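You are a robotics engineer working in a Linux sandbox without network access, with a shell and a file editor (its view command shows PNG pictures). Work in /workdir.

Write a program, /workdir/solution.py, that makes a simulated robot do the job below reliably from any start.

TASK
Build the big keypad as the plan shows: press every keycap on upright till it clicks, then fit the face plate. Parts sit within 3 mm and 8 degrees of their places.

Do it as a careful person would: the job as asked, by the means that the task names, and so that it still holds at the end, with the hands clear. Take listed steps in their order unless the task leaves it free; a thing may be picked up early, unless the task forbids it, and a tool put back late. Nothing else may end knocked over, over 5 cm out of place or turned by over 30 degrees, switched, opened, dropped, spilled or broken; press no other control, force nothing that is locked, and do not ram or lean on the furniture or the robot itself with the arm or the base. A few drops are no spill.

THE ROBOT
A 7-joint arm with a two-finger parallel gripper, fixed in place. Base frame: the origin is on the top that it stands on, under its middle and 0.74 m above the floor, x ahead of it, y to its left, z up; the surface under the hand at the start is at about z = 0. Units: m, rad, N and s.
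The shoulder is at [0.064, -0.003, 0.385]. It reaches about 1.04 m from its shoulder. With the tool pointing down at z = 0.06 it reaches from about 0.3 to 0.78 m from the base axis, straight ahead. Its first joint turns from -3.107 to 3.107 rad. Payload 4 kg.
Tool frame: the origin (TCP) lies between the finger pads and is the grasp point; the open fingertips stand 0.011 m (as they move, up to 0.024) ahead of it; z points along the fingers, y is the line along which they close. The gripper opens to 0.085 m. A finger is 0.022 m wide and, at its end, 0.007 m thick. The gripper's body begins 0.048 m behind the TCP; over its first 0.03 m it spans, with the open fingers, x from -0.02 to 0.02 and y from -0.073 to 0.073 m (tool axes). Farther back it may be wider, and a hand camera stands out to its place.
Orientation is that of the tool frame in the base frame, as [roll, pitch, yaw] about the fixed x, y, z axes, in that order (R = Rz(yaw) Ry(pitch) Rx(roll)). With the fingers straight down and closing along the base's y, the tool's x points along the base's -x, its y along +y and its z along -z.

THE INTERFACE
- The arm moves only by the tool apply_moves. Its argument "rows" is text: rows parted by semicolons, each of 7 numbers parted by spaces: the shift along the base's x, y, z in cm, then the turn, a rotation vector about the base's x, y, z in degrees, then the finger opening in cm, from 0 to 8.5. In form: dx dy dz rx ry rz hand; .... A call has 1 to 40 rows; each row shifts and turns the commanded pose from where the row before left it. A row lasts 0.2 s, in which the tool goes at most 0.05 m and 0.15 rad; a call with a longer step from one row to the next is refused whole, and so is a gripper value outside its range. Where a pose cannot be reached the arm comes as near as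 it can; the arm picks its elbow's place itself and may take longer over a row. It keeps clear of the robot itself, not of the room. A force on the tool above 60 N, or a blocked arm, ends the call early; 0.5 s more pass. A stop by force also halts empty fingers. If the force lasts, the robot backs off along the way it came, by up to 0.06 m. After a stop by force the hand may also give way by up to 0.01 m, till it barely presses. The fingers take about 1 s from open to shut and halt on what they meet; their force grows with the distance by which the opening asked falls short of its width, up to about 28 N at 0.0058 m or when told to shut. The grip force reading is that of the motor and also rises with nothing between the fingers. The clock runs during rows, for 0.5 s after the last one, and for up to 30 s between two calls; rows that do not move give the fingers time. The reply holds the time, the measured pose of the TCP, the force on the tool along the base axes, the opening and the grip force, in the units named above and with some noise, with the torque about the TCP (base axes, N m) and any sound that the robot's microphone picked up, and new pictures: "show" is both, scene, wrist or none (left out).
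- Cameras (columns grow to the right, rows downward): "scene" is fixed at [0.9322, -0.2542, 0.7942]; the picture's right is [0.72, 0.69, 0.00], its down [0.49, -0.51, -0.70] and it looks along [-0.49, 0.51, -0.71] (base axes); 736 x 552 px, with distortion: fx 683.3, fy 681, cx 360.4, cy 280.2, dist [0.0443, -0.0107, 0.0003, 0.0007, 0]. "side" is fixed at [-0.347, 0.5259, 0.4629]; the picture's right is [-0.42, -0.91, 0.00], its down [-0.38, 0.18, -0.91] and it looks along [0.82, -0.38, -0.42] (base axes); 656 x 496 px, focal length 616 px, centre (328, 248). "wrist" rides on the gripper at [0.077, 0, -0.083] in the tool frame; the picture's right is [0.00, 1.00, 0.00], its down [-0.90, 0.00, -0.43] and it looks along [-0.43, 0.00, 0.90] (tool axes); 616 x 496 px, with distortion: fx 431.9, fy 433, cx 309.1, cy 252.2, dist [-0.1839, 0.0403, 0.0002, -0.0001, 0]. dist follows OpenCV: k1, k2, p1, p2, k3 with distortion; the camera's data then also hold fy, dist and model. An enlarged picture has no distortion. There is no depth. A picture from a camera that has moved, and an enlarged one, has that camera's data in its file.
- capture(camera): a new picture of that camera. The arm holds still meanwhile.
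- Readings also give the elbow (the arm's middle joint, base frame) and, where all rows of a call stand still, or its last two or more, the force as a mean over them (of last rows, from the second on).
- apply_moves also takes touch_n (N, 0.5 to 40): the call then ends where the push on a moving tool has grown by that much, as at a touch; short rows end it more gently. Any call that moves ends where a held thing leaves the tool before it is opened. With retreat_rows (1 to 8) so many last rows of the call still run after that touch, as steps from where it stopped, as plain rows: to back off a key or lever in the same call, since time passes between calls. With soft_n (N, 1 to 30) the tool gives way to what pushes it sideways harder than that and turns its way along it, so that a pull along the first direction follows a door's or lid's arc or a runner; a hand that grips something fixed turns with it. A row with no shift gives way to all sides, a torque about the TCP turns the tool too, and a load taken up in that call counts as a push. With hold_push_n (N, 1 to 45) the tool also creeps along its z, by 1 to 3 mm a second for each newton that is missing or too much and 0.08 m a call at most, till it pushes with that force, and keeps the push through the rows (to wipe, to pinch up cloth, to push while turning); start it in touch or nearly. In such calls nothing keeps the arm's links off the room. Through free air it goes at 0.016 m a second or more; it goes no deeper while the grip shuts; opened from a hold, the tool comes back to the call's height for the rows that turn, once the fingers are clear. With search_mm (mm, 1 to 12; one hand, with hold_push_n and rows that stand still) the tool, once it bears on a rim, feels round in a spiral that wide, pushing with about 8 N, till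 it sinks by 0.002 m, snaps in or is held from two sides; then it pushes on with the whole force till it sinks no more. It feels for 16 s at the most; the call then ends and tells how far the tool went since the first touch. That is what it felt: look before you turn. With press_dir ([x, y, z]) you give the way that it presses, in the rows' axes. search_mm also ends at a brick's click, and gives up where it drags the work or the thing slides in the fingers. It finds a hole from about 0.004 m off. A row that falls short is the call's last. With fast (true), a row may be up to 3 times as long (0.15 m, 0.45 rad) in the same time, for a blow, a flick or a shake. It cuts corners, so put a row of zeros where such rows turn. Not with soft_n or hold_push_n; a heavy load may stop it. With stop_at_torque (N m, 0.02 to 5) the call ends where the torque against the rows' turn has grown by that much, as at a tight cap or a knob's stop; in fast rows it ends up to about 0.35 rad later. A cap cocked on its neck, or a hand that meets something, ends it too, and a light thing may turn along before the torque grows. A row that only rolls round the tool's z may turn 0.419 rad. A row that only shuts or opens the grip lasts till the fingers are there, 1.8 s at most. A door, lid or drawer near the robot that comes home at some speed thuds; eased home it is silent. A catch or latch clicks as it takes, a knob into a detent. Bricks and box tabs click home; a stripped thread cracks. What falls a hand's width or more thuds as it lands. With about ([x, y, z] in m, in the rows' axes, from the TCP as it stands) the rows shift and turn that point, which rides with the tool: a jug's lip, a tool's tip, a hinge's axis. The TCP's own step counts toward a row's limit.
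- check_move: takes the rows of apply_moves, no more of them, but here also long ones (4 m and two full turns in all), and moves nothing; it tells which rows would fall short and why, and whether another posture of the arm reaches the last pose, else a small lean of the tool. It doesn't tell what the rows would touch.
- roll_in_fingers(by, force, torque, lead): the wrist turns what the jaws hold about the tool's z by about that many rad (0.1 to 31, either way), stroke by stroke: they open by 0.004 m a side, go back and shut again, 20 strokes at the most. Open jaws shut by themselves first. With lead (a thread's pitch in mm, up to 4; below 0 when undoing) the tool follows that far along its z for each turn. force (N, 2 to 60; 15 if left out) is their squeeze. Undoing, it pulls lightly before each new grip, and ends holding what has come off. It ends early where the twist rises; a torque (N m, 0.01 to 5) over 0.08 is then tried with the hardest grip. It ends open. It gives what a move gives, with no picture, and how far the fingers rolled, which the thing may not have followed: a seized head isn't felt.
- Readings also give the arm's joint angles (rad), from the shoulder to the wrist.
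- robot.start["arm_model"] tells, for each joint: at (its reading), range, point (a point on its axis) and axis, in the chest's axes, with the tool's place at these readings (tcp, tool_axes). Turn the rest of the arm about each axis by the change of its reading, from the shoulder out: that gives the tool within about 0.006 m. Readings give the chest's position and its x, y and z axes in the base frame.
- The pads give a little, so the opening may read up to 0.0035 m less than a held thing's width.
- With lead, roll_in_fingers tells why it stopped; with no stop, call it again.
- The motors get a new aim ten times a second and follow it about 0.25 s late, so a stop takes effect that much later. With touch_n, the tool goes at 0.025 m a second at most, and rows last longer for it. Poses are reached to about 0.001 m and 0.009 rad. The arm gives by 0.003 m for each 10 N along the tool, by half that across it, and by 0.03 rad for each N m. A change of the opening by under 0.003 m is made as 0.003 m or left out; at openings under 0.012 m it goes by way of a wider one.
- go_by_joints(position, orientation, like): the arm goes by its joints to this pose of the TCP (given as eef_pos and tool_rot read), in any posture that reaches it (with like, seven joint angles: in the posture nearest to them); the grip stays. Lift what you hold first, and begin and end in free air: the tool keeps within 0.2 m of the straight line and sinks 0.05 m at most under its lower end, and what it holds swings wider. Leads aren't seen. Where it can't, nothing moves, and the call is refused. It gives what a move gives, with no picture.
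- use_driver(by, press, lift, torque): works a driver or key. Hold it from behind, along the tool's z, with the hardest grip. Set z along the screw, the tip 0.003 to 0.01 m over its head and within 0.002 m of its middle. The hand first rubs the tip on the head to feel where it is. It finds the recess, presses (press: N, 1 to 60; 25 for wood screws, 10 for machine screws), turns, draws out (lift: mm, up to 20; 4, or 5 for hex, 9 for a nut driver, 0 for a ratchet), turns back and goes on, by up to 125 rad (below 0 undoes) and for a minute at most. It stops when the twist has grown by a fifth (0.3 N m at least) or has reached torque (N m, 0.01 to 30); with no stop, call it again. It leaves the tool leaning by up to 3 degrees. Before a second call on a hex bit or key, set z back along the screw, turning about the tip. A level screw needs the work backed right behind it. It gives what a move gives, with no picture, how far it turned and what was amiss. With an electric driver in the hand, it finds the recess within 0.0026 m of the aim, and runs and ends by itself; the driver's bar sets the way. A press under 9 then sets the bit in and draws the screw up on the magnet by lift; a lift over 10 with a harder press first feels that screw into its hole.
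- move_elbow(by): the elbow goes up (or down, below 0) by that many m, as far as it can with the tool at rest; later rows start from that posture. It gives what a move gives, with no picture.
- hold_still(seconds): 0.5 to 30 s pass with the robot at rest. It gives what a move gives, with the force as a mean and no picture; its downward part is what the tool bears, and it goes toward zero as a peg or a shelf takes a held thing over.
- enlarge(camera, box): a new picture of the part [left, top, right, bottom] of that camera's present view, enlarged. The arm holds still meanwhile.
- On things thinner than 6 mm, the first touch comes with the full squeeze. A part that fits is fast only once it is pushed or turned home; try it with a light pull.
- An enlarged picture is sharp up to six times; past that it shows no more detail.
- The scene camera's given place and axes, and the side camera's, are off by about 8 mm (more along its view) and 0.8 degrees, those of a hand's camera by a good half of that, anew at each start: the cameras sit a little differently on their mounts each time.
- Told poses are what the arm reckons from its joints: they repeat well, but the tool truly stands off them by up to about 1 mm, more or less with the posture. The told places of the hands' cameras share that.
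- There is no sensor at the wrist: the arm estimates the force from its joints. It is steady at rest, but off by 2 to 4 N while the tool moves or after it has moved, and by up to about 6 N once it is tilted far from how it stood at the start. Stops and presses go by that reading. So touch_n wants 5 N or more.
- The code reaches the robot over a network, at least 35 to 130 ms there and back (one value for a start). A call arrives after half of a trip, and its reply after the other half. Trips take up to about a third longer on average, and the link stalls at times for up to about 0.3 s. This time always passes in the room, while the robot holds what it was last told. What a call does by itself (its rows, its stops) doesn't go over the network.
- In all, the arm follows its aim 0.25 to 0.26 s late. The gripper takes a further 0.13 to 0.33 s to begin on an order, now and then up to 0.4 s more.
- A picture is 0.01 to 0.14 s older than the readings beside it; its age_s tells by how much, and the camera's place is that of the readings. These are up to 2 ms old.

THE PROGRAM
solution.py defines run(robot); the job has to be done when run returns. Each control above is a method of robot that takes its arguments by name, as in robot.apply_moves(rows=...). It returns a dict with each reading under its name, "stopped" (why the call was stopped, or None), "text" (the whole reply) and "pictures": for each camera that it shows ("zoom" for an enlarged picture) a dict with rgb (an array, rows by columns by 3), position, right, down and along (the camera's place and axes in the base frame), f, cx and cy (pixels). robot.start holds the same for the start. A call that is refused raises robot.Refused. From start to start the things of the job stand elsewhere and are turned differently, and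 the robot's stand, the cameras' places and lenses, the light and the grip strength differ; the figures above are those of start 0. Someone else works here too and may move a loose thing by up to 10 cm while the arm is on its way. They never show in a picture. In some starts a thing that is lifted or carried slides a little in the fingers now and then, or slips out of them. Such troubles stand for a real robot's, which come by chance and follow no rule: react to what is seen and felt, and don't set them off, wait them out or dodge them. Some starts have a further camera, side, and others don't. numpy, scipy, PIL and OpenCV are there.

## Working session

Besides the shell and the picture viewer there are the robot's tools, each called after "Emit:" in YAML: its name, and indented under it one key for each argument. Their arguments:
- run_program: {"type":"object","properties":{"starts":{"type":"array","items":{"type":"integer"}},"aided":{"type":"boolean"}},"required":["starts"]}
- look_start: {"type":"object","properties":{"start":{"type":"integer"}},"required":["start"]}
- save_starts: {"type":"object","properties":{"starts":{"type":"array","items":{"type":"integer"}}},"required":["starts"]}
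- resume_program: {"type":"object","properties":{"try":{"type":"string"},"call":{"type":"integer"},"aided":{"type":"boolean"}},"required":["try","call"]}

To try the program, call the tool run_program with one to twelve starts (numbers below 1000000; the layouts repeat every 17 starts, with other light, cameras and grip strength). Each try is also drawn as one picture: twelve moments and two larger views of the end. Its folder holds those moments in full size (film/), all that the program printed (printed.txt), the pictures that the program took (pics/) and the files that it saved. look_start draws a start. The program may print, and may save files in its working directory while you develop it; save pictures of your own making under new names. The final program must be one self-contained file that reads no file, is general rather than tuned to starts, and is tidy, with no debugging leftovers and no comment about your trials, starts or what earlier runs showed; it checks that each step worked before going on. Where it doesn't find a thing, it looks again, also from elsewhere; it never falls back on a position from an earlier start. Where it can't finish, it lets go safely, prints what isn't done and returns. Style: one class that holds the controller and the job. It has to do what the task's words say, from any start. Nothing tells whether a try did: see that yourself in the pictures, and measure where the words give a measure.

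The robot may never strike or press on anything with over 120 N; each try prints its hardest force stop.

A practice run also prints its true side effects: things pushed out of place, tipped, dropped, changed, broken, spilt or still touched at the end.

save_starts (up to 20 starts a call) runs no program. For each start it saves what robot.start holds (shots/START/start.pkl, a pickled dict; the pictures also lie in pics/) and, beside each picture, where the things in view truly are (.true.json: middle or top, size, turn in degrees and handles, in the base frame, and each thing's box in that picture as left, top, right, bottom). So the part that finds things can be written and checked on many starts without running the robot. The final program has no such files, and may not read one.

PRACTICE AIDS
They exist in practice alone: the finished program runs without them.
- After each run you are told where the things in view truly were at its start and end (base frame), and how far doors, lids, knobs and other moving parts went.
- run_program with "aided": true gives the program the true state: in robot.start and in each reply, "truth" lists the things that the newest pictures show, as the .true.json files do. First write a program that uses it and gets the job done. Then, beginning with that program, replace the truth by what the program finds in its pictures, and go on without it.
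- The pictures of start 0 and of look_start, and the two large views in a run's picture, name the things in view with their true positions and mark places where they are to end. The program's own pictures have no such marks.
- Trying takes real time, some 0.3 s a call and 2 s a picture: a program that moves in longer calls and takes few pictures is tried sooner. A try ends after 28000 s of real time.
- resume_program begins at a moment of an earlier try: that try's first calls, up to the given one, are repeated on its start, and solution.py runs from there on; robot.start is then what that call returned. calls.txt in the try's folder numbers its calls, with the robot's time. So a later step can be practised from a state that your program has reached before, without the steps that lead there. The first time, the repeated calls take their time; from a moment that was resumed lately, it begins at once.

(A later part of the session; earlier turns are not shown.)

```bash
cd /workdir; python3 -c "
import json,pickle,glob
for i in range(11,17):
    s=pickle.load(open(f'shots/{i}/start.pkl','rb'))
    T={}
    for f in glob.glob(f'shots/{i}/pics/*.true.json'):
        for t in json.load(open(f))['things']:
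            if 'size' not in t: print(t); continue
            T[(t['name'],tuple(t['centre']))]=t
    print(i,s['eef_pos'],s['tool_rot'],s['chest position'],list(s['pictures']),s['pictures']['scene']['position'])
    for t in T.values():
        if not t['name'].endswith('keycap'): print('    ',t['name'],t['centre'],t['yaw'])
    print('    ',[(t['centre'][0],t['centre'][1],int(t['yaw'])) for t in T.values() if t['name'].endswith('keycap')])
for i in range(17):
    s=pickle.load(open(f'shots/{i}/start.pkl','rb'))
    w=s['pictures']['wrist']
    print(i,s['joint angles'],w['rgb'].shape,w['f'],w.get('dist'),(w['position']-s['eef_pos']).round(4),w['along'])
print(s['arm_model'])
print(pickle.load(open(f'shots/1/start.pkl','rb'))['arm_model'])
"
```

```text
{'name': 'hole punch lever', 'centre': [0.877, -0.32, 0.138], 'handles': [[0.851, -0.32, 0.152]], 'moves': 'turns', 'axis': [0.0, -1.0, 0.0], 'pivot': [0.917, -0.32, 0.114], 'now': -0.0, 'shut_open': [0.0, 16.0]}
{'name': 'hole punch lever', 'centre': [0.877, -0.32, 0.138], 'handles': [[0.851, -0.32, 0.152]], 'moves': 'turns', 'axis': [0.0, -1.0, 0.0], 'pivot': [0.917, -0.32, 0.114], 'now': -0.0, 'shut_open': [0.0, 16.0], 'box': [485, 159, 497, 166]}
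{'name': 'hole punch lever', 'centre': [0.877, -0.32, 0.138], 'handles': [[0.851, -0.32, 0.152]], 'moves': 'turns', 'axis': [0.0, -1.0, 0.0], 'pivot': [0.917, -0.32, 0.114], 'now': -0.0, 'shut_open': [0.0, 16.0]}
11 [0.5381, -0.0753, 0.2501] [-3.141, 0.0, 3.141] [-0.0, 0.0001, 0.3849] ['scene', 'wrist', 'side'] [ 1.0505 -0.1294  0.7823]
     face plate [0.714, 0.335, 0.018] 3.0
     switch board [0.45, 0.27, 0.029] 0.0
     [(0.091, 0.246, 4), (0.151, 0.242, -9), (0.211, 0.239, 80), (0.271, 0.235, -16), (0.095, 0.318, -10), (0.155, 0.314, -92), (0.215, 0.311, 0), (0.275, 0.307, 10), (0.632, 0.194, -4), (0.679, 0.2, 106), (0.757, 0.179, 175), (0.824, 0.186, 154)]
12 [0.3114, 0.2887, 0.261] [-3.142, 0.0, -3.141] [0.0, -0.0001, 0.3847] ['scene', 'wrist', 'side'] [ 1.0631 -0.2638  0.6473]
     face plate [0.72, 0.339, 0.018] 0.0
     switch board [0.45, 0.27, 0.029] 0.0
     small keycap tray [0.18, 0.275, 0.006] 0.0
     keypad plan [0.455, 0.572, 0.133] 0.0
     [(0.09, 0.239, 8), (0.15, 0.239, -5), (0.21, 0.239, 84), (0.27, 0.239, -12), (0.09, 0.311, -6), (0.15, 0.311, -88), (0.21, 0.311, 4), (0.27, 0.311, 14), (0.63, 0.203, -7), (0.688, 0.192, -99), (0.75, 0.203, -3), (0.866, 0.184, -5)]
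13 [0.5, 0.213, 0.3495] [-3.14, 0.002, -3.14] [0.0001, 0.0, 0.3849] ['scene', 'wrist', 'side'] [ 0.9561 -0.1772  0.8445]
     face plate [0.759, 0.347, 0.018] 0.0
     switch board [0.5, 0.27, 0.029] 0.0
     keypad plan [0.5, 0.57, 0.133] 0.0
     small keycap tray [0.23, 0.275, 0.006] 0.0
     [(0.14, 0.239, 8), (0.2, 0.239, -5), (0.26, 0.239, 84), (0.32, 0.239, -12), (0.14, 0.311, -6), (0.2, 0.311, -88), (0.26, 0.311, 4), (0.32, 0.311, 14), (0.668, 0.211, -7), (0.907, 0.198, -97), (0.788, 0.21, -3), (0.744, 0.101, -87)]
14 [0.4929, -0.1217, 0.3304] [3.14, 0.0, 3.138] [0.0, 0.0002, 0.3848] ['scene', 'wrist', 'side'] [ 0.9365 -0.2324  0.852 ]
     face plate [0.708, 0.33, 0.018] 2.0
     [(0.09, 0.239, 8), (0.15, 0.239, -5), (0.21, 0.239, 84), (0.27, 0.239, -12), (0.09, 0.311, -6), (0.15, 0.311, -88), (0.21, 0.311, 4), (0.27, 0.311, 14), (0.623, 0.191, -5), (0.683, 0.193, 8), (0.743, 0.195, -1), (0.878, 0.264, 126)]
15 [0.4035, 0.3638, 0.3005] [3.142, 0.0, -3.141] [0.0, -0.0, 0.3847] ['scene', 'wrist', 'side'] [-0.2432  0.4404  0.6389]
     face plate [0.709, 0.324, 0.018] -2.0
     keypad plan [0.488, 0.563, 0.133] 1.0
     switch board [0.45, 0.27, 0.029] 0.0
     small keycap tray [0.18, 0.275, 0.006] 0.0
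     [(0.09, 0.239, 8), (0.15, 0.239, -5), (0.21, 0.239, 84), (0.27, 0.239, -12), (0.09, 0.311, -6), (0.15, 0.311, -88), (0.21, 0.311, 4), (0.27, 0.311, 14), (0.613, 0.192, -9), (0.877, 0.261, -121), (0.776, 0.176, 119), (0.869, 0.156, -92)]
{'name': 'hole punch lever', 'centre': [0.877, -0.32, 0.138], 'handles': [[0.851, -0.32, 0.152]], 'moves': 'turns', 'axis': [0.0, -1.0, 0.0], 'pivot': [0.917, -0.32, 0.114], 'now': -0.0, 'shut_open': [0.0, 16.0]}
{'name': 'hole punch lever', 'centre': [0.877, -0.32, 0.138], 'handles': [[0.851, -0.32, 0.152]], 'moves': 'turns', 'axis': [0.0, -1.0, 0.0], 'pivot': [0.917, -0.32, 0.114], 'now': -0.0, 'shut_open': [0.0, 16.0], 'box': [534, 180, 571, 189]}
{'name': 'hole punch lever', 'centre': [0.877, -0.32, 0.138], 'handles': [[0.851, -0.32, 0.152]], 'moves': 'turns', 'axis': [0.0, -1.0, 0.0], 'pivot': [0.917, -0.32, 0.114], 'now': -0.0, 'shut_open': [0.0, 16.0]}
16 [0.5509, -0.1694, 0.2492] [-3.141, 0.0, 3.141] [0.0001, -0.0001, 0.3847] ['scene', 'wrist', 'side'] [ 0.9404 -0.2957  0.8458]
     face plate [0.721, 0.335, 0.018] -1.0
     hole punch [0.888, -0.32, 0.099] -90.0
     [(0.09, 0.239, 8), (0.15, 0.239, -5), (0.21, 0.239, 84), (0.27, 0.239, -12), (0.09, 0.311, -6), (0.15, 0.311, -88), (0.21, 0.311, 4), (0.27, 0.311, 14), (0.629, 0.2, -8), (0.689, 0.199, 5), (0.754, 0.18, 122), (0.809, 0.198, 92)]
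0 [0.923, 0.628, -0.145, 1.491, 0.098, 1.03, 2.051] (496, 616, 3) 431.9 [-1.839e-01  4.030e-02  2.000e-04 -1.000e-04  0.000e+00] [-0.0772 -0.0003  0.0834] [ 0.4301  0.001  -0.9028]
1 [-1.833, 0.468, 0.082, 1.545, -0.04, 1.131, -1.218] (496, 616, 3) 431.9 [-1.839e-01  4.030e-02  2.000e-04 -1.000e-04  0.000e+00] [-0.0764 -0.0002  0.0826] [ 4.316e-01  2.000e-04 -9.021e-01]
2 [0.346, 0.641, -0.344, 1.358, 0.22, 1.182, 2.431] (496, 616, 3) 431.9 [-1.839e-01  4.030e-02  2.000e-04 -1.000e-04  0.000e+00] [-0.0766  0.      0.0834] [ 0.4298 -0.0024 -0.903 ]
3 [0.066, 0.618, -0.613, 1.436, 0.365, 1.201, 2.417] (496, 616, 3) 431.9 [-1.839e-01  4.030e-02  2.000e-04 -1.000e-04  0.000e+00] [-0.0766 -0.0002  0.0832] [ 4.294e-01 -7.000e-04 -9.031e-01]
4 [-0.112, 0.396, -0.731, 1.829, 0.304, 1.03, 2.402] (496, 616, 3) 431.9 [-1.839e-01  4.030e-02  2.000e-04 -1.000e-04  0.000e+00] [-0.0765 -0.0001  0.0832] [ 4.311e-01  5.000e-04 -9.023e-01]
5 [0.506, 0.483, -0.23, 1.4, 0.112, 1.271, 2.398] (496, 616, 3) 431.9 [-1.839e-01  4.030e-02  2.000e-04 -1.000e-04  0.000e+00] [-0.0767 -0.0003  0.0832] [ 4.299e-01 -9.000e-04 -9.029e-01]
6 [-0.684, 0.714, -1.241, 1.62, 0.693, 1.318, 2.475] (496, 616, 3) 431.9 [-1.839e-01  4.030e-02  2.000e-04 -1.000e-04  0.000e+00] [-0.0768  0.0001  0.0831] [ 4.303e-01  5.000e-04 -9.026e-01]
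7 [0.424, 0.463, -0.305, 1.63, 0.154, 1.07, 2.37] (496, 616, 3) 431.9 [-1.839e-01  4.030e-02  2.000e-04 -1.000e-04  0.000e+00] [-0.0771  0.0002  0.0834] [ 4.303e-01  9.000e-04 -9.028e-01]
8 [0.621, 0.555, -0.183, 1.496, 0.108, 1.1, 2.313] (496, 616, 3) 431.9 [-1.839e-01  4.030e-02  2.000e-04 -1.000e-04  0.000e+00] [-0.0768  0.      0.0834] [ 4.292e-01  9.000e-04 -9.032e-01]
9 [-0.342, 0.483, -0.848, 1.789, 0.414, 1.058, 2.484] (496, 616, 3) 431.9 [-1.839e-01  4.030e-02  2.000e-04 -1.000e-04  0.000e+00] [-0.0772  0.0001  0.0832] [ 0.4302 -0.002  -0.9027]
10 [0.197, 0.71, -0.511, 1.438, 0.368, 1.091, 2.365] (496, 616, 3) 431.9 [-1.839e-01  4.030e-02  2.000e-04 -1.000e-04  0.000e+00] [-0.0768 -0.0001  0.0834] [ 4.290e-01 -1.000e-04 -9.033e-01]
11 [0.339, 0.668, 0.808, 1.634, -0.534, 1.075, -2.517] (496, 616, 3) 431.9 [-1.839e-01  4.030e-02  2.000e-04 -1.000e-04  0.000e+00] [-0.0771  0.      0.0834] [ 4.304e-01 -4.000e-04 -9.026e-01]
12 [0.73, 0.367, -0.159, 1.932, 0.075, 0.848, 2.213] (496, 616, 3) 431.9 [-1.839e-01  4.030e-02  2.000e-04 -1.000e-04  0.000e+00] [-0.0765  0.0002  0.0835] [ 0.4317 -0.0018 -0.9021]
13 [0.077, 0.548, -0.62, 1.41, 0.323, 1.285, 2.426] (496, 616, 3) 431.9 [-1.839e-01  4.030e-02  2.000e-04 -1.000e-04  0.000e+00] [-0.0769 -0.0004  0.0832] [ 0.4324 -0.0017 -0.9017]
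14 [0.312, 0.501, 0.899, 1.625, -0.414, 1.218, -2.471] (496, 616, 3) 431.9 [-1.839e-01  4.030e-02  2.000e-04 -1.000e-04  0.000e+00] [-0.0769 -0.0003  0.0834] [ 0.4295  0.0013 -0.9031]
15 [0.805, 0.541, -0.012, 1.475, 0.009, 1.126, 2.323] (496, 616, 3) 431.9 [-1.839e-01  4.030e-02  2.000e-04 -1.000e-04  0.000e+00] [-0.0766  0.0002  0.0832] [ 0.4319 -0.0015 -0.9019]
16 [0.066, 0.709, 0.691, 1.499, -0.482, 1.108, -2.419] (496, 616, 3) 431.9 [-1.839e-01  4.030e-02  2.000e-04 -1.000e-04  0.000e+00] [-0.0769 -0.0001  0.0833] [ 4.297e-01 -4.000e-04 -9.030e-01]
{'at': [0.06632, 0.70913, 0.69063, 1.49871, -0.48189, 1.10881, -2.4185], 'range': [[-3.05433, 3.05433], [-2.19911, 2.19911], [-3.05433, 3.05433], [0.03491, 2.53073], [-3.05433, 3.05433], [-2.04204, 2.04204], [-3.05433, 3.05433]], 'point': [[0.06, 0.0, -0.1283], [0.0604, -0.0054, 0.0], [0.1975, -0.0026, 0.1597], [0.3369, 0.0116, 0.3167], [0.4796, -0.1067, 0.2211], [0.5508, -0.1693, 0.1739], [0.5509, -0.1692, 0.0064]], 'axis': [[0.0, 0.0, 1.0], [-0.0663, 0.9978, 0.0], [-0.6497, -0.0432, -0.759], [0.4312, 0.8013, -0.4148], [-0.6713, 0.5921, 0.4459], [0.6615, 0.7499, 0.0], [0.0002, -0.0002, 1.0]], 'slides': [False, False, False, False, False, False, False], 'tcp': [0.5508, -0.1691, -0.1356], 'tool_axes': [[-1.0, -0.0002, 0.0002], [-0.0002, 1.0, 0.0002], [-0.0002, 0.0002, -1.0]]}
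{'at': [-1.83294, 0.46775, 0.08133, 1.54374, -0.04032, 1.13132, -1.21754], 'range': [[-3.05433, 3.05433], [-2.19911, 2.19911], [-3.05433, 3.05433], [0.03491, 2.53073], [-3.05433, 3.05433], [-2.04204, 2.04204], [-3.05433, 3.05433]], 'point': [[0.06, 0.0, -0.1283], [0.0548, 0.0014, 0.0], [0.0241, -0.0886, 0.1878], [0.0055, -0.1823, 0.3754], [-0.0535, -0.3615, 0.2865], [-0.0864, -0.4515, 0.2415], [-0.0863, -0.4516, 0.074]], 'axis': [[0.0, 0.0, 1.0], [0.9658, -0.2592, 0.0], [0.1169, 0.4354, -0.8926], [0.9439, -0.3283, -0.0366], [0.312, 0.8497, 0.4251], [0.9387, -0.3447, -0.0001], [0.0002, 0.0003, 1.0]], 'slides': [False, False, False, False, False, False, False], 'tcp': [-0.0863, -0.4517, -0.068], 'tool_axes': [[-1.0, -0.0014, 0.0002], [-0.0014, 1.0, -0.0003], [-0.0002, -0.0003, -1.0]]}
```

Emit:
look_start:
  start: 1

```text
time: 0.0
eef_pos: [-0.086, -0.4517, 0.3168]
tool_rot: [-3.141, 0.0, -3.14]
wrist_force: [0.0, 0.0, 0.0]
moment: [0.0, 0.0, 0.0]
gripper_width: 0.085
finger_force: 0.1
joint angles: [-1.833, 0.468, 0.082, 1.545, -0.04, 1.131, -1.218]
elbow: [0.0061, -0.1821, 0.7599]
chest position: [-0.0, -0.0001, 0.3849]
chest axes: [[1.0, 0.0004, 0.0], [-0.0004, 1.0, 0.0], [0.0, 0.0, 1.0]]
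pictures: runs/002_start1/pics/000_scene.png, runs/002_start1/pics/000_wrist.png, runs/002_start1/pics/000_side.png
```

View /workdir/runs/002_start1/pics/000_scene.png

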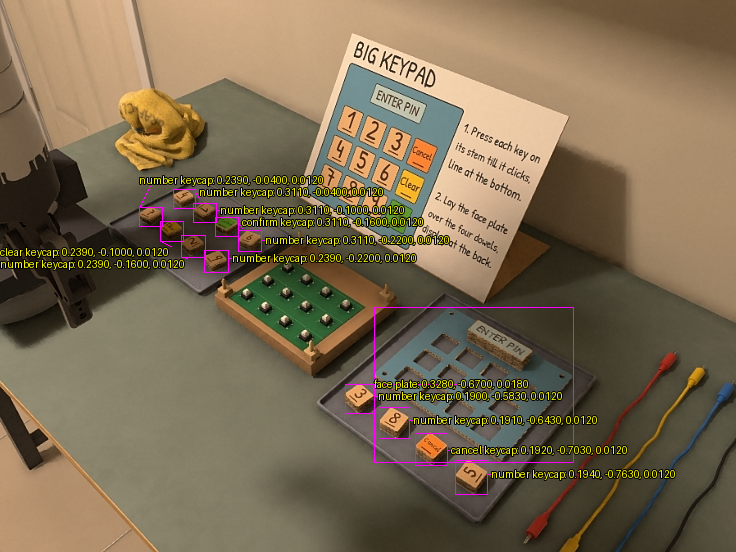

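```bash
cd /workdir; python3 -c "
import cv2,numpy as np
ids=[2,3,5,7,8,10,12,13,15]
ims=[cv2.imread(f'shots/{i}/pics/000_wrist.png') for i in ids]
cv2.imwrite(f'view/wrists.png',np.vstack([np.hstack(ims[:3]),np.hstack(ims[3:6]),np.hstack(ims[6:])]))
"
```

```text
(no output)
```

View /workdir/view/wrists.png

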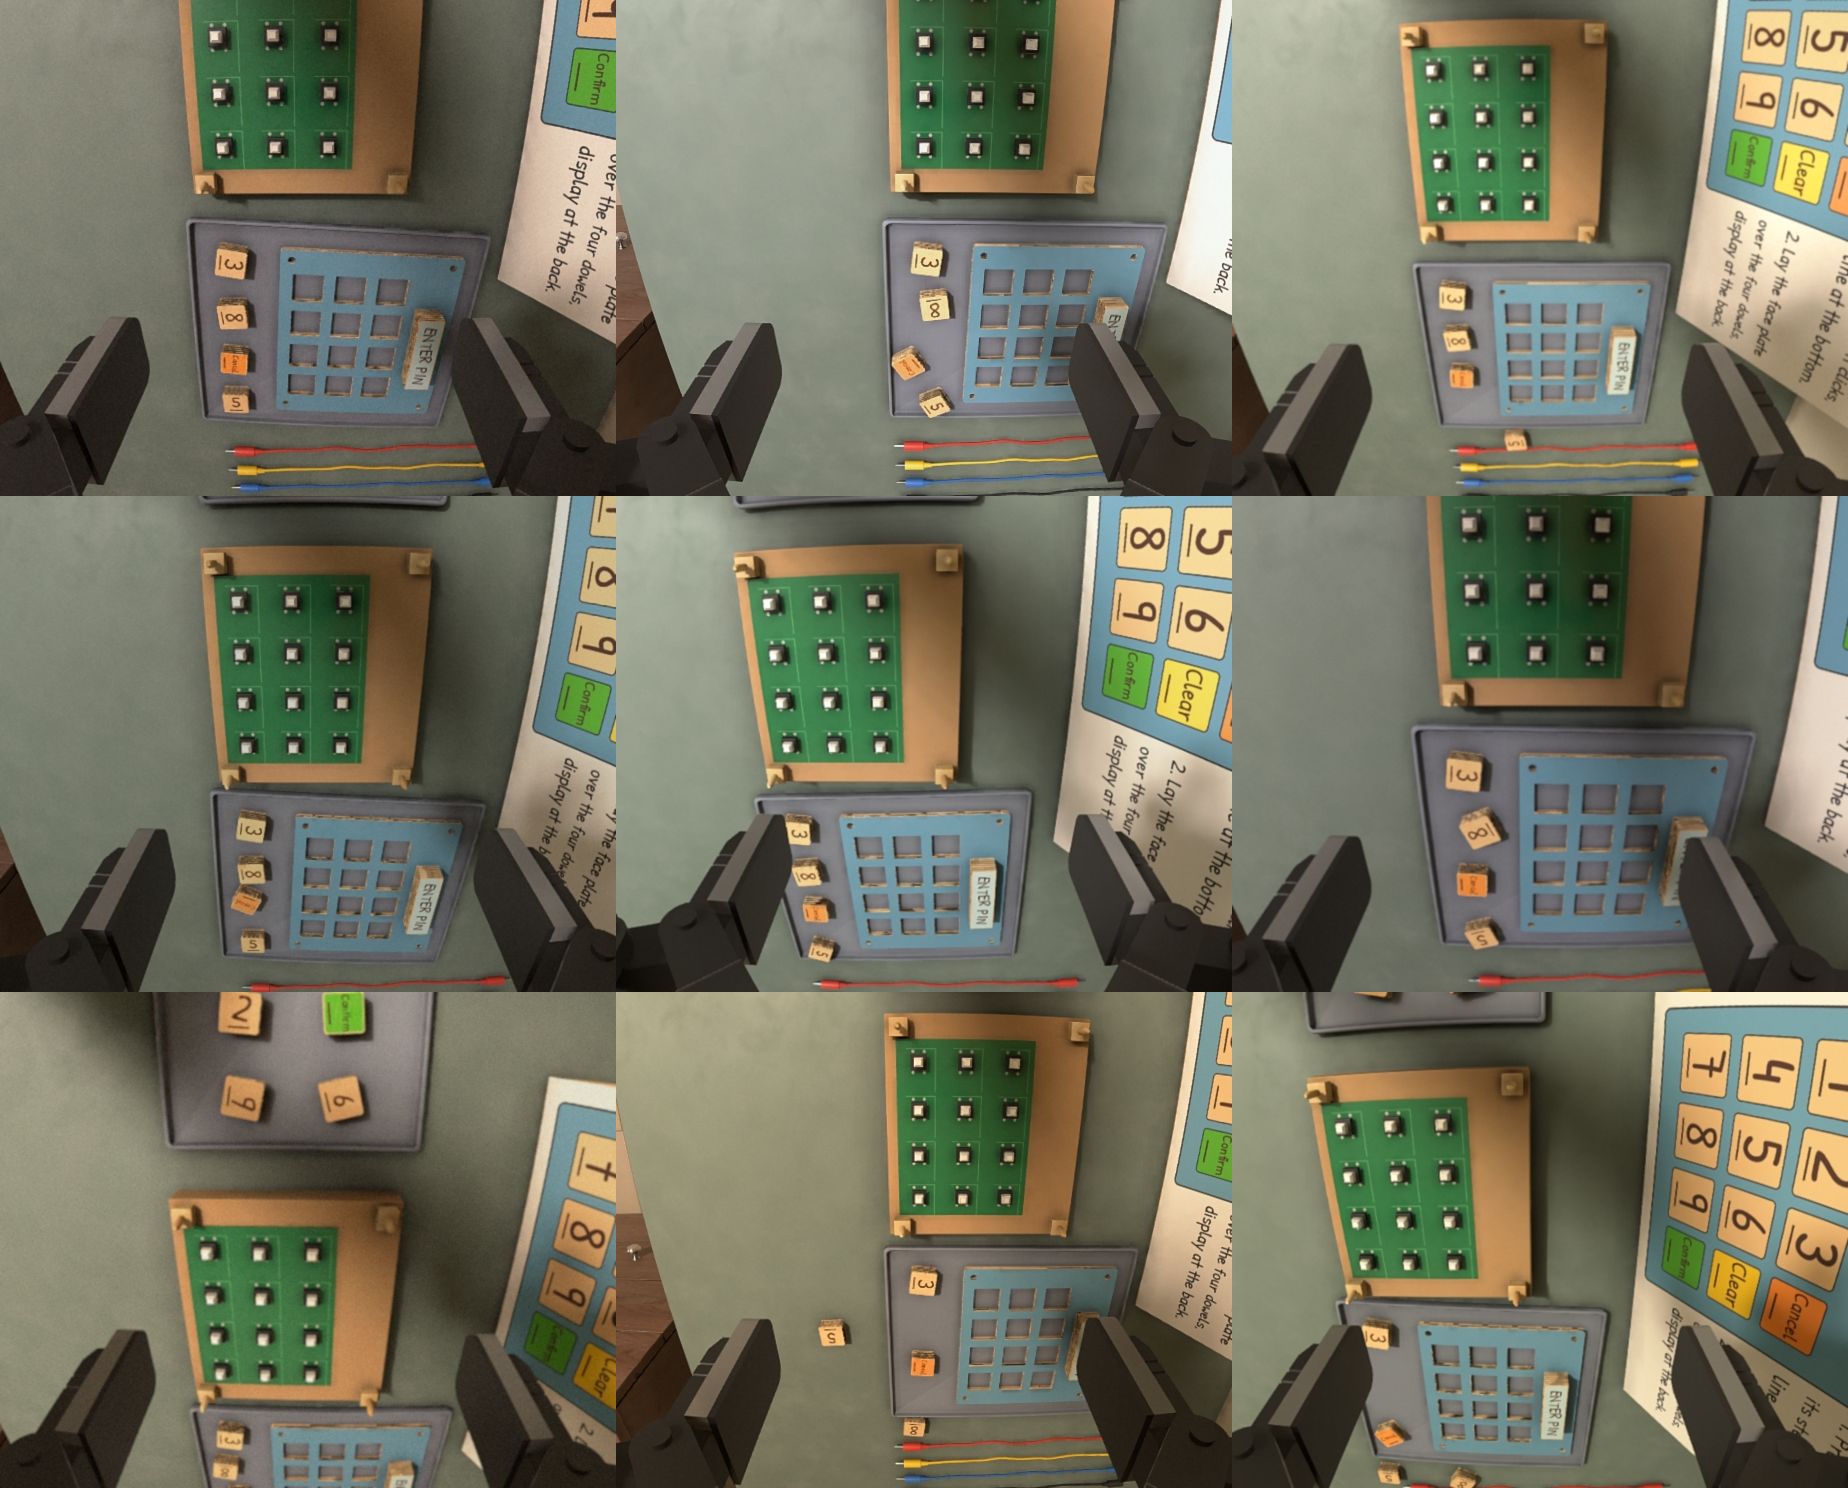

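```bash
cd /workdir; mkdir -p dev; cat > dev/xbase.py <<'EOF'
import numpy as np, pickle, os, sys, time
from scipy.spatial.transform import Rotation as Rot
def down(yaw_deg, tilt_deg=0):
    # yaw 0: tool x along -x (camera towards -x), tilt>0: fingers lean towards +x (away from camera)
    return Rot.from_euler('z',yaw_deg,degrees=True).as_matrix() @ Rot.from_euler('y',-tilt_deg,degrees=True).as_matrix() @ np.diag([-1.,1,-1])
class X:
    def __init__(s, robot):
        s.r=robot; s.log=[]; s.take(robot.start,'start'); s.hand=s.last['gripper_width']*100
        s.hand=min(s.hand,8.5)
    def take(s,rep,tag=''):
        if 'eef_pos' in rep:
            s.last=rep; s.p=np.array(rep['eef_pos']); s.R=Rot.from_euler('xyz',rep['tool_rot']).as_matrix()
        s.log.append((tag,dict(rep),dict(p=s.p,R=s.R)))
        return rep
    def rows(s,p,R,hand=None,step=0.04,ang=0.13,still=0):
        hand=s.hand if hand is None else hand
        d=np.array(p)-s.p; w=Rot.from_matrix(R@s.R.T).as_rotvec()
        n=int(max(1,np.ceil(np.linalg.norm(d)/step),np.ceil(np.linalg.norm(w)/ang)))
        row=' '.join(f'{v:.4f}' for v in [*(d/n*100),*np.degrees(w/n),hand])
        return ';'.join([row]*n+[f'0 0 0 0 0 0 {hand}']*still)
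    def go(s,p,R=None,hand=None,tag='',step=0.04,still=0,**kw):
        R=s.R if R is None else R
        rep=s.r.apply_moves(rows=s.rows(p,R,hand,step=step,still=still),**kw)
        if hand is not None: s.hand=hand
        s.take(rep,tag)
        print(tag,'t',rep['time'],'err',((s.p-p)*1000).round(1),np.degrees(Rot.from_matrix(s.R@R.T).as_rotvec()).round(2),'F',rep['wrist_force'],'w',rep['gripper_width'],'q',rep['joint angles'],rep['stopped'])
        return rep
    def grip(s,hand,tag='grip'):
        rep=s.r.apply_moves(rows=f'0 0 0 0 0 0 {hand}'); s.hand=hand; s.take(rep,tag)
        print(tag,hand,'t',rep['time'],'w',rep['gripper_width'],rep['finger_force'],s.p,rep['wrist_force']); return rep
    def cap(s,cam='wrist',tag='cap'):
        return s.take(s.r.capture(camera=cam),tag)
    def zoom(s,box,cam='wrist',tag='zoom'):
        return s.take(s.r.enlarge(camera=cam,box=box),tag)
    def save(s):
        pickle.dump(s.log,open('log.pkl','wb'))
EOF
cat > dev/e1.py <<'EOF'
def run(robot):
    x=X(robot)
    print(os.getcwd(), os.path.exists('/workdir/dev'), os.cpu_count())
    try:
        r=x.go([0.50,0.27,0.20],down(0),tag='a'); print(r['text']); print(r.keys())
        r=x.cap(); print(r['text']); print(r.keys())
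        x.go([0.50,0.27,0.13],down(0),tag='b'); x.cap()
        r=x.zoom([208,100,408,260]); print(r['text']); print({k:(v if k!='rgb' else v.shape) for k,v in r['pictures']['zoom'].items()})
        r=x.zoom([0,0,616,496]); print({k:(v if k!='rgb' else v.shape) for k,v in r['pictures']['zoom'].items()})
        x.go([0.45,0.27,0.16],down(90),tag='c'); x.cap()
        x.go([0.45,0.27,0.16],down(45),tag='c2'); x.cap()
        x.go([0.45,0.22,0.16],down(-45),tag='c3'); x.cap()
        x.go([0.50,0.27,0.16],down(0,-20),tag='c4'); x.cap()
        x.go([0.40,0.27,0.14],down(0,20),tag='c5'); x.cap()
        x.go([0.70,0.33,0.16],down(0,15),tag='d'); x.cap()
        x.go([0.68,0.20,0.10],down(0,10),tag='e'); x.cap()
        x.zoom([208,150,408,310])
        x.grip(2.8); x.cap()
        x.grip(0); x.cap()
        x.grip(8.5)
        x.go([0.45,0.2,0.25],down(0),tag='f')
        x.go([0.30,0.27,0.22],down(0,-15),tag='g'); x.cap()
        x.cap('scene'); x.cap('side')
        print(robot.check_move(rows='60 0 -20 0 0 0 8.5'))
        print(robot.check_move(rows='-21 -3 0 0 15 0 8.5; 0 0 -20 0 0 0 4'))
    finally: x.save()
EOF
cat dev/xbase.py dev/e1.py > solution.py
```

```text
(no output)
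```

Emit:
run_program:
  starts: [0]
  aided: true

```text
start 0: the program ran to its end; ended at 34 s after 33 calls; force stops 0; side effects: none; picture: runs/003_start0/film.png
truly, at the start (base frame, m): face plate middle [0.712, 0.33, 0.018], turned 0.0 degrees; number keycap middle [0.09, 0.239, 0.012], turned 8.0 degrees; clear keycap middle [0.15, 0.239, 0.012], turned -5.0 degrees; number keycap middle [0.21, 0.239, 0.012], turned 84.0 degrees; number keycap middle [0.27, 0.239, 0.012], turned -12.0 degrees; number keycap middle [0.09, 0.311, 0.012], turned -6.0 degrees; number keycap middle [0.15, 0.311, 0.012], turned -88.0 degrees; confirm keycap middle [0.21, 0.311, 0.012], turned 4.0 degrees; number keycap middle [0.27, 0.311, 0.012], turned 14.0 degrees; number keycap middle [0.621, 0.195, 0.012], turned -7.0 degrees; number keycap middle [0.681, 0.194, 0.012], turned 6.0 degrees; cancel keycap middle [0.741, 0.194, 0.012], turned -3.0 degrees; number keycap middle [0.801, 0.193, 0.012], turned 93.0 degrees; keypad plan middle [0.439, 0.555, 0.133], turned 0.0 degrees; switch board middle [0.45, 0.27, 0.029], turned 0.0 degrees; small keycap tray middle [0.18, 0.275, 0.006], turned 0.0 degrees
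truly, at the end (base frame, m): face plate middle [0.712, 0.33, 0.018], turned 0.0 degrees; number keycap middle [0.09, 0.239, 0.012], turned 8.0 degrees; clear keycap middle [0.15, 0.239, 0.012], turned -5.0 degrees; number keycap middle [0.21, 0.239, 0.012], turned 84.0 degrees; number keycap middle [0.27, 0.239, 0.012], turned -12.0 degrees; number keycap middle [0.09, 0.311, 0.012], turned -6.0 degrees; number keycap middle [0.15, 0.311, 0.012], turned -88.0 degrees; confirm keycap middle [0.21, 0.311, 0.012], turned 4.0 degrees; number keycap middle [0.27, 0.311, 0.012], turned 14.0 degrees; number keycap middle [0.621, 0.195, 0.012], turned -7.0 degrees; number keycap middle [0.681, 0.194, 0.012], turned 6.0 degrees; cancel keycap middle [0.741, 0.194, 0.012], turned -3.0 degrees; number keycap middle [0.801, 0.193, 0.012], turned 93.0 degrees; small keycap tray middle [0.18, 0.275, 0.006], turned 0.0 degrees; switch board middle [0.45, 0.27, 0.029], turned 0.0 degrees; keypad plan middle [0.439, 0.555, 0.133], turned 0.0 degrees
 meet the robot's body; short by 0.1 m and 0.0 rad; no clear posture reaches the last pose from here; it does with the tool turned by [-0.314, 0.367, 0.192] rad about the base axes)", 'truth': [{'name': 'face plate', 'centre': [0.712, 0.33, 0.018], 'size': [0.208, 0.18, 0.027], 'yaw': 0.0, 'tilt': 0, 'foot_top_z': [0.004, 0.031]}, {'name': 'number keycap', 'centre': [0.09, 0.239, 0.012], 'size': [0.028, 0.028, 0.015], 'yaw': 8.0, 'tilt': 0, 'foot_top_z': [0.004, 0.019]}, {'name': 'clear keycap', 'centre': [0.15, 0.239, 0.012], 'size': [0.028, 0.028, 0.015], 'yaw': -5.0, 'tilt': 0, 'foot_top_z': [0.004, 0.019]}, {'name': 'number keycap', 'centre': [0.21, 0.239, 0.012], 'size': [0.028, 0.028, 0.015], 'yaw': 84.0, 'tilt': 0, 'foot_top_z':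 [0.004, 0.019]}, {'name': 'number keycap', 'centre': [0.27, 0.239, 0.012], 'size': [0.028, 0.028, 0.015], 'yaw': -12.0, 'tilt': 0, 'foot_top_z': [0.004, 0.019]}, {'name': 'number keycap', 'centre': [0.09, 0.311, 0.012], 'size': [0.028, 0.028, 0.015], 'yaw': -6.0, 'tilt': 0, 'foot_top_z': [0.004, 0.019]}, {'name': 'number keycap', 'centre': [0.15, 0.311, 0.012], 'size': [0.028, 0.028, 0.015], 'yaw': -88.0, 'tilt': 0, 'foot_top_z': [0.004, 0.019]}, {'name': 'confirm keycap', 'centre': [0.21, 0.311, 0.012], 'size': [0.028, 0.028, 0.015], 'yaw': 4.0, 'tilt': 0, 'foot_top_z': [0.004, 0.019]}, {'name': 'number keycap', 'centre': [0.27, 0.311, 0.012], 'size': [0.028, 0.028, 0.015], 'yaw': 14.0, 'tilt': 0, 'foot_top_z': [0.004, 0.019]}, {'name': 'number keycap', 'centre': [0.621, 0.195, 0.012], 'size': [0.028, 0.028, 0.015], 'yaw': -7.0, 'tilt': 0, 'foot_top_z': [0.004, 0.019]}, {'name': 'number keycap', 'centre': [0.681, 0.194, 0.012], 'size': [0.028, 0.028, 0.015], 'yaw': 6.0, 'tilt': 0, 'foot_top_z': [0.004, 0.019]}, {'name': 'cancel keycap', 'centre': [0.741, 0.194, 0.012], 'size': [0.028, 0.028, 0.015], 'yaw': -3.0, 'tilt': 0, 'foot_top_z': [0.004, 0.019]}, {'name': 'number keycap', 'centre': [0.801, 0.193, 0.012], 'size': [0.028, 0.028, 0.015], 'yaw': 93.0, 'tilt': 0, 'foot_top_z': [0.004, 0.019]}, {'name': 'small keycap tray', 'centre': [0.18, 0.275, 0.006], 'size': [0.26, 0.2, 0.011], 'yaw': 0.0, 'tilt': 0, 'foot_top_z': [0.0, 0.011]}, {'name': 'switch board', 'centre': [0.45, 0.27, 0.029], 'size': [0.21, 0.184, 0.057], 'yaw': 0.0, 'tilt': 0, 'foot_top_z': [0.0, 0.057]}, {'name': 'keypad plan', 'centre': [0.439, 0.555, 0.133], 'size': [0.42, 0.193, 0.265], 'yaw': 0.0, 'tilt': 0, 'foot_top_z': [0.0, 0.265]}], 'pictures': {}}
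```

```bash
cd /workdir/runs/003_start0; ls . pics | head -70; cut -c1-420 printed.txt; head -5 calls.txt | cut -c1-300
```

```text
.:
calls.txt
film
film.png
log.pkl
pics
printed.txt
solution.py

pics:
000_scene.json
000_scene.png
000_side.json
000_side.png
000_wrist.json
000_wrist.png
002_wrist.json
002_wrist.png
004_wrist.json
004_wrist.png
005_zoom.json
005_zoom.png
006_zoom.json
006_zoom.png
009_wrist.json
009_wrist.png
011_wrist.json
011_wrist.png
014_wrist.json
014_wrist.png
016_wrist.json
016_wrist.png
018_wrist.json
018_wrist.png
021_wrist.json
021_wrist.png
023_wrist.json
023_wrist.png
024_zoom.json
024_zoom.png
027_wrist.json
027_wrist.png
029_wrist.json
029_wrist.png
034_wrist.json
034_wrist.png
035_scene.json
035_scene.png
036_side.json
036_side.png
/workdir/runs/003_start0 True 2
a t 2.0 err [ 0.4  0.  -0.6] [ 0.09  0.23 -0.03] F [-0.1, -0.9, 0.6] w 0.0851 q [0.457, 0.712, -0.147, 1.541, 0.117, 0.899, 2.501] None
time: 2.0
eef_pos: [0.5004, 0.27, 0.1994]
tool_rot: [3.14, -0.004, 3.141]
wrist_force: [-0.1, -0.9, 0.6]
moment: [0.16, -0.04, -0.1]
gripper_width: 0.0851
finger_force: 0.1
joint angles: [0.457, 0.712, -0.147, 1.541, 0.117, 0.899, 2.501]
elbow: [0.3078, 0.116, 0.7041]
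joints allow a turn about the tool's z of: [6.283, -1.222]
chest position: [-0.0001, -0.0001, 0.3848]
chest axes: [[1.0, 0.0, 0.0], [0.0, 1.0, 0.0], [0.0, 0.0, 1.0]]
dict_keys(['stopped', 'text', 'time', 'eef_pos', 'tool_rot', 'wrist_force', 'moment', 'gripper_width', 'finger_force', 'joint angles', 'elbow', "joints allow a turn about the tool's z of", 'chest position', 'chest axes', 'truth', 'pictures'])
taken
dict_keys(['stopped', 'text', 'taken', 'truth', 'pictures'])
b t 3.1 err [0.  0.6 0.8] [ 0.03 -0.   -0.02] F [1.2, -2.9, 2.1] w 0.0851 q [0.464, 0.822, -0.138, 1.59, 0.15, 0.74, 2.471] None
2.98 times; it has an f, cx and cy of its own
{'position': array([0.4226, 0.2702, 0.2136]), 'right': array([-6.e-04,  1.e+00,  4.e-04]), 'down': array([9.030e-01, 3.000e-04, 4.296e-01]), 'along': array([ 4.296e-01,  6.000e-04, -9.030e-01]), 'f': 1285.8, 'cx': 311.4, 'cy': 472.3, 'age_s': 0.102, 'rgb': (500, 616, 3)}
{'position': array([0.4226, 0.2701, 0.2136]), 'right': array([-6.e-04,  1.e+00,  5.e-04]), 'down': array([9.030e-01, 3.000e-04, 4.296e-01]), 'along': array([ 4.296e-01,  7.000e-04, -9.030e-01]), 'f': 361.0, 'cx': 309.1, 'cy': 253.0, 'age_s': 0.09, 'rgb': (500, 616, 3)}
c t 7.7 err [-1.2  0.7 -0.8] [ 0.11 -0.09 -0.18] F [1.3, -0.8, 1.1] w 0.0851 q [-0.068, 1.468, -1.677, 1.714, 1.456, 1.658, 3.053] None
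c2 t 10.6 err [ 1.4 -0.6 -0.1] [ 0.15 -0.18  0.18] F [0.2, -1.3, 1.4] w 0.0851 q [-0.077, 1.436, -1.639, 1.71, 1.429, 1.616, 2.29] None
c3 t 13.8 err [-0.2 -0.3 -0.2] [ 0.27  0.22 -0.13] F [0.6, -0.3, 1.9] w 0.0851 q [-0.208, 1.335, -1.541, 1.803, 1.344, 1.484, 0.771] None
c4 t 16.0 err [-0.2  0.9  0. ] [-0.03  0.11  0.39] F [-0.2, -3.1, 2.2] w 0.0851 q [-0.005, 1.503, -1.627, 1.154, 1.204, 1.787, 1.95] None
c5 t 17.9 err [ 0.6 -0.2  0.6] [ 0.46 -0.57 -0.21] F [2.5, -2.6, 0.0] w 0.0851 q [0.061, 1.356, -1.492, 2.138, 1.728, 1.595, 0.935] None
d t 20.2 err [ 0.6 -0.1 -1.9] [-0.09  0.5  -0.11] F [-0.5, -1.3, 1.7] w 0.0851 q [0.159, 1.443, -1.501, 0.913, 1.651, 1.475, 2.063] None
e t 22.4 err [-0.4  1.5  1.9] [-0.09 -0.49  0.25] F [0.9, -1.0, 0.4] w 0.0851 q [-0.152, 1.511, -1.494, 1.227, 1.651, 1.431, 2.061] None
grip 2.8 t 25.2 w 0.0285 0.1 [0.6796 0.1996 0.1016] [2.1, -1.2, 0.5]
grip 0 t 26.8 w 0.0 20.1 [0.6797 0.1999 0.1015] [1.8, -1.3, 0.9]
grip 8.5 t 29.1 w 0.0851 0.1 [0.6798 0.1999 0.1015] [1.9, -1.3, 0.8]
f t 31.3 err [ 0.3 -0.8  0.4] [-0.02 -0.17  0.02] F [2.1, -2.4, 2.0] w 0.0851 q [-0.257, 1.248, -1.733, 1.749, 1.225, 1.665, 1.606] None
g t 33.6 err [-0.5  0.8 -1. ] [ 0.2   0.18 -0.26] F [1.4, -1.9, 0.1] w 0.0851 q [-0.051, 1.314, -1.696, 1.861, 1.033, 1.541, 1.302] None
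{'stopped': None, 'text': 'would fall short: row 1 (row 1: joint 4 at its end (1 is at the shoulder); short by 0.249 m and 0.0 rad; no clear posture reaches the last pose from here)', 'would fall short': 'row 1 (row 1: joint 4 at its end (1 is at the shoulder); short by 0.249 m and 0.0 rad; no clear posture reaches the last pose from here)', 'truth': [{'name': 'face plate', 'centre': [0.712, 0.33, 0.018], 'size': [0.
{'stopped': None, 'text': "would fall short: row 2 (row 2: the arm would meet the robot's body; short by 0.1 m and 0.0 rad; no clear posture reaches the last pose from here; it does with the tool turned by [-0.314, 0.367, 0.192] rad about the base axes)", 'would fall short': "row 2 (row 2: the arm would meet the robot's body; short by 0.1 m and 0.0 rad; no clear posture reaches the last pose from here; it does with t
1 2.0 s apply_moves
2 2.1 s capture
3 3.1 s apply_moves
4 3.2 s capture
5 3.3 s enlarge
```

```bash
cd /workdir; cat > dev/mont.py <<'EOF'
import sys,cv2,numpy as np
def mont(out,files,cols,w=616,h=496):
    ims=[]
    for f in files:
        im=cv2.imread(f) if isinstance(f,str) else f
        s=min(w/im.shape[1],h/im.shape[0]); im=cv2.resize(im,None,fx=s,fy=s,interpolation=cv2.INTER_AREA if s<1 else cv2.INTER_CUBIC)
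        c=np.zeros((h,w,3),np.uint8); c[:min(h,im.shape[0]),:min(w,im.shape[1])]=im[:h,:w]
        if isinstance(f,str): cv2.putText(c,f.split('/')[-1][:-4],(4,14),0,0.5,(0,255,255),1)
        ims.append(c)
    while len(ims)%cols: ims.append(np.zeros_like(ims[0]))
    cv2.imwrite(out,np.vstack([np.hstack(ims[i:i+cols]) for i in range(0,len(ims),cols)]))
if __name__=='__main__':
    w=int(sys.argv[2]); mont('/workdir/view/m.png',sys.argv[3:],int(sys.argv[1]),w,int(w*496/616))
EOF
cd runs/003_start0/pics; python3 /workdir/dev/mont.py 3 616 004_wrist.png 005_zoom.png 018_wrist.png 021_wrist.png 023_wrist.png 024_zoom.png 027_wrist.png 029_wrist.png 034_wrist.png
```

```text
(no output)
```

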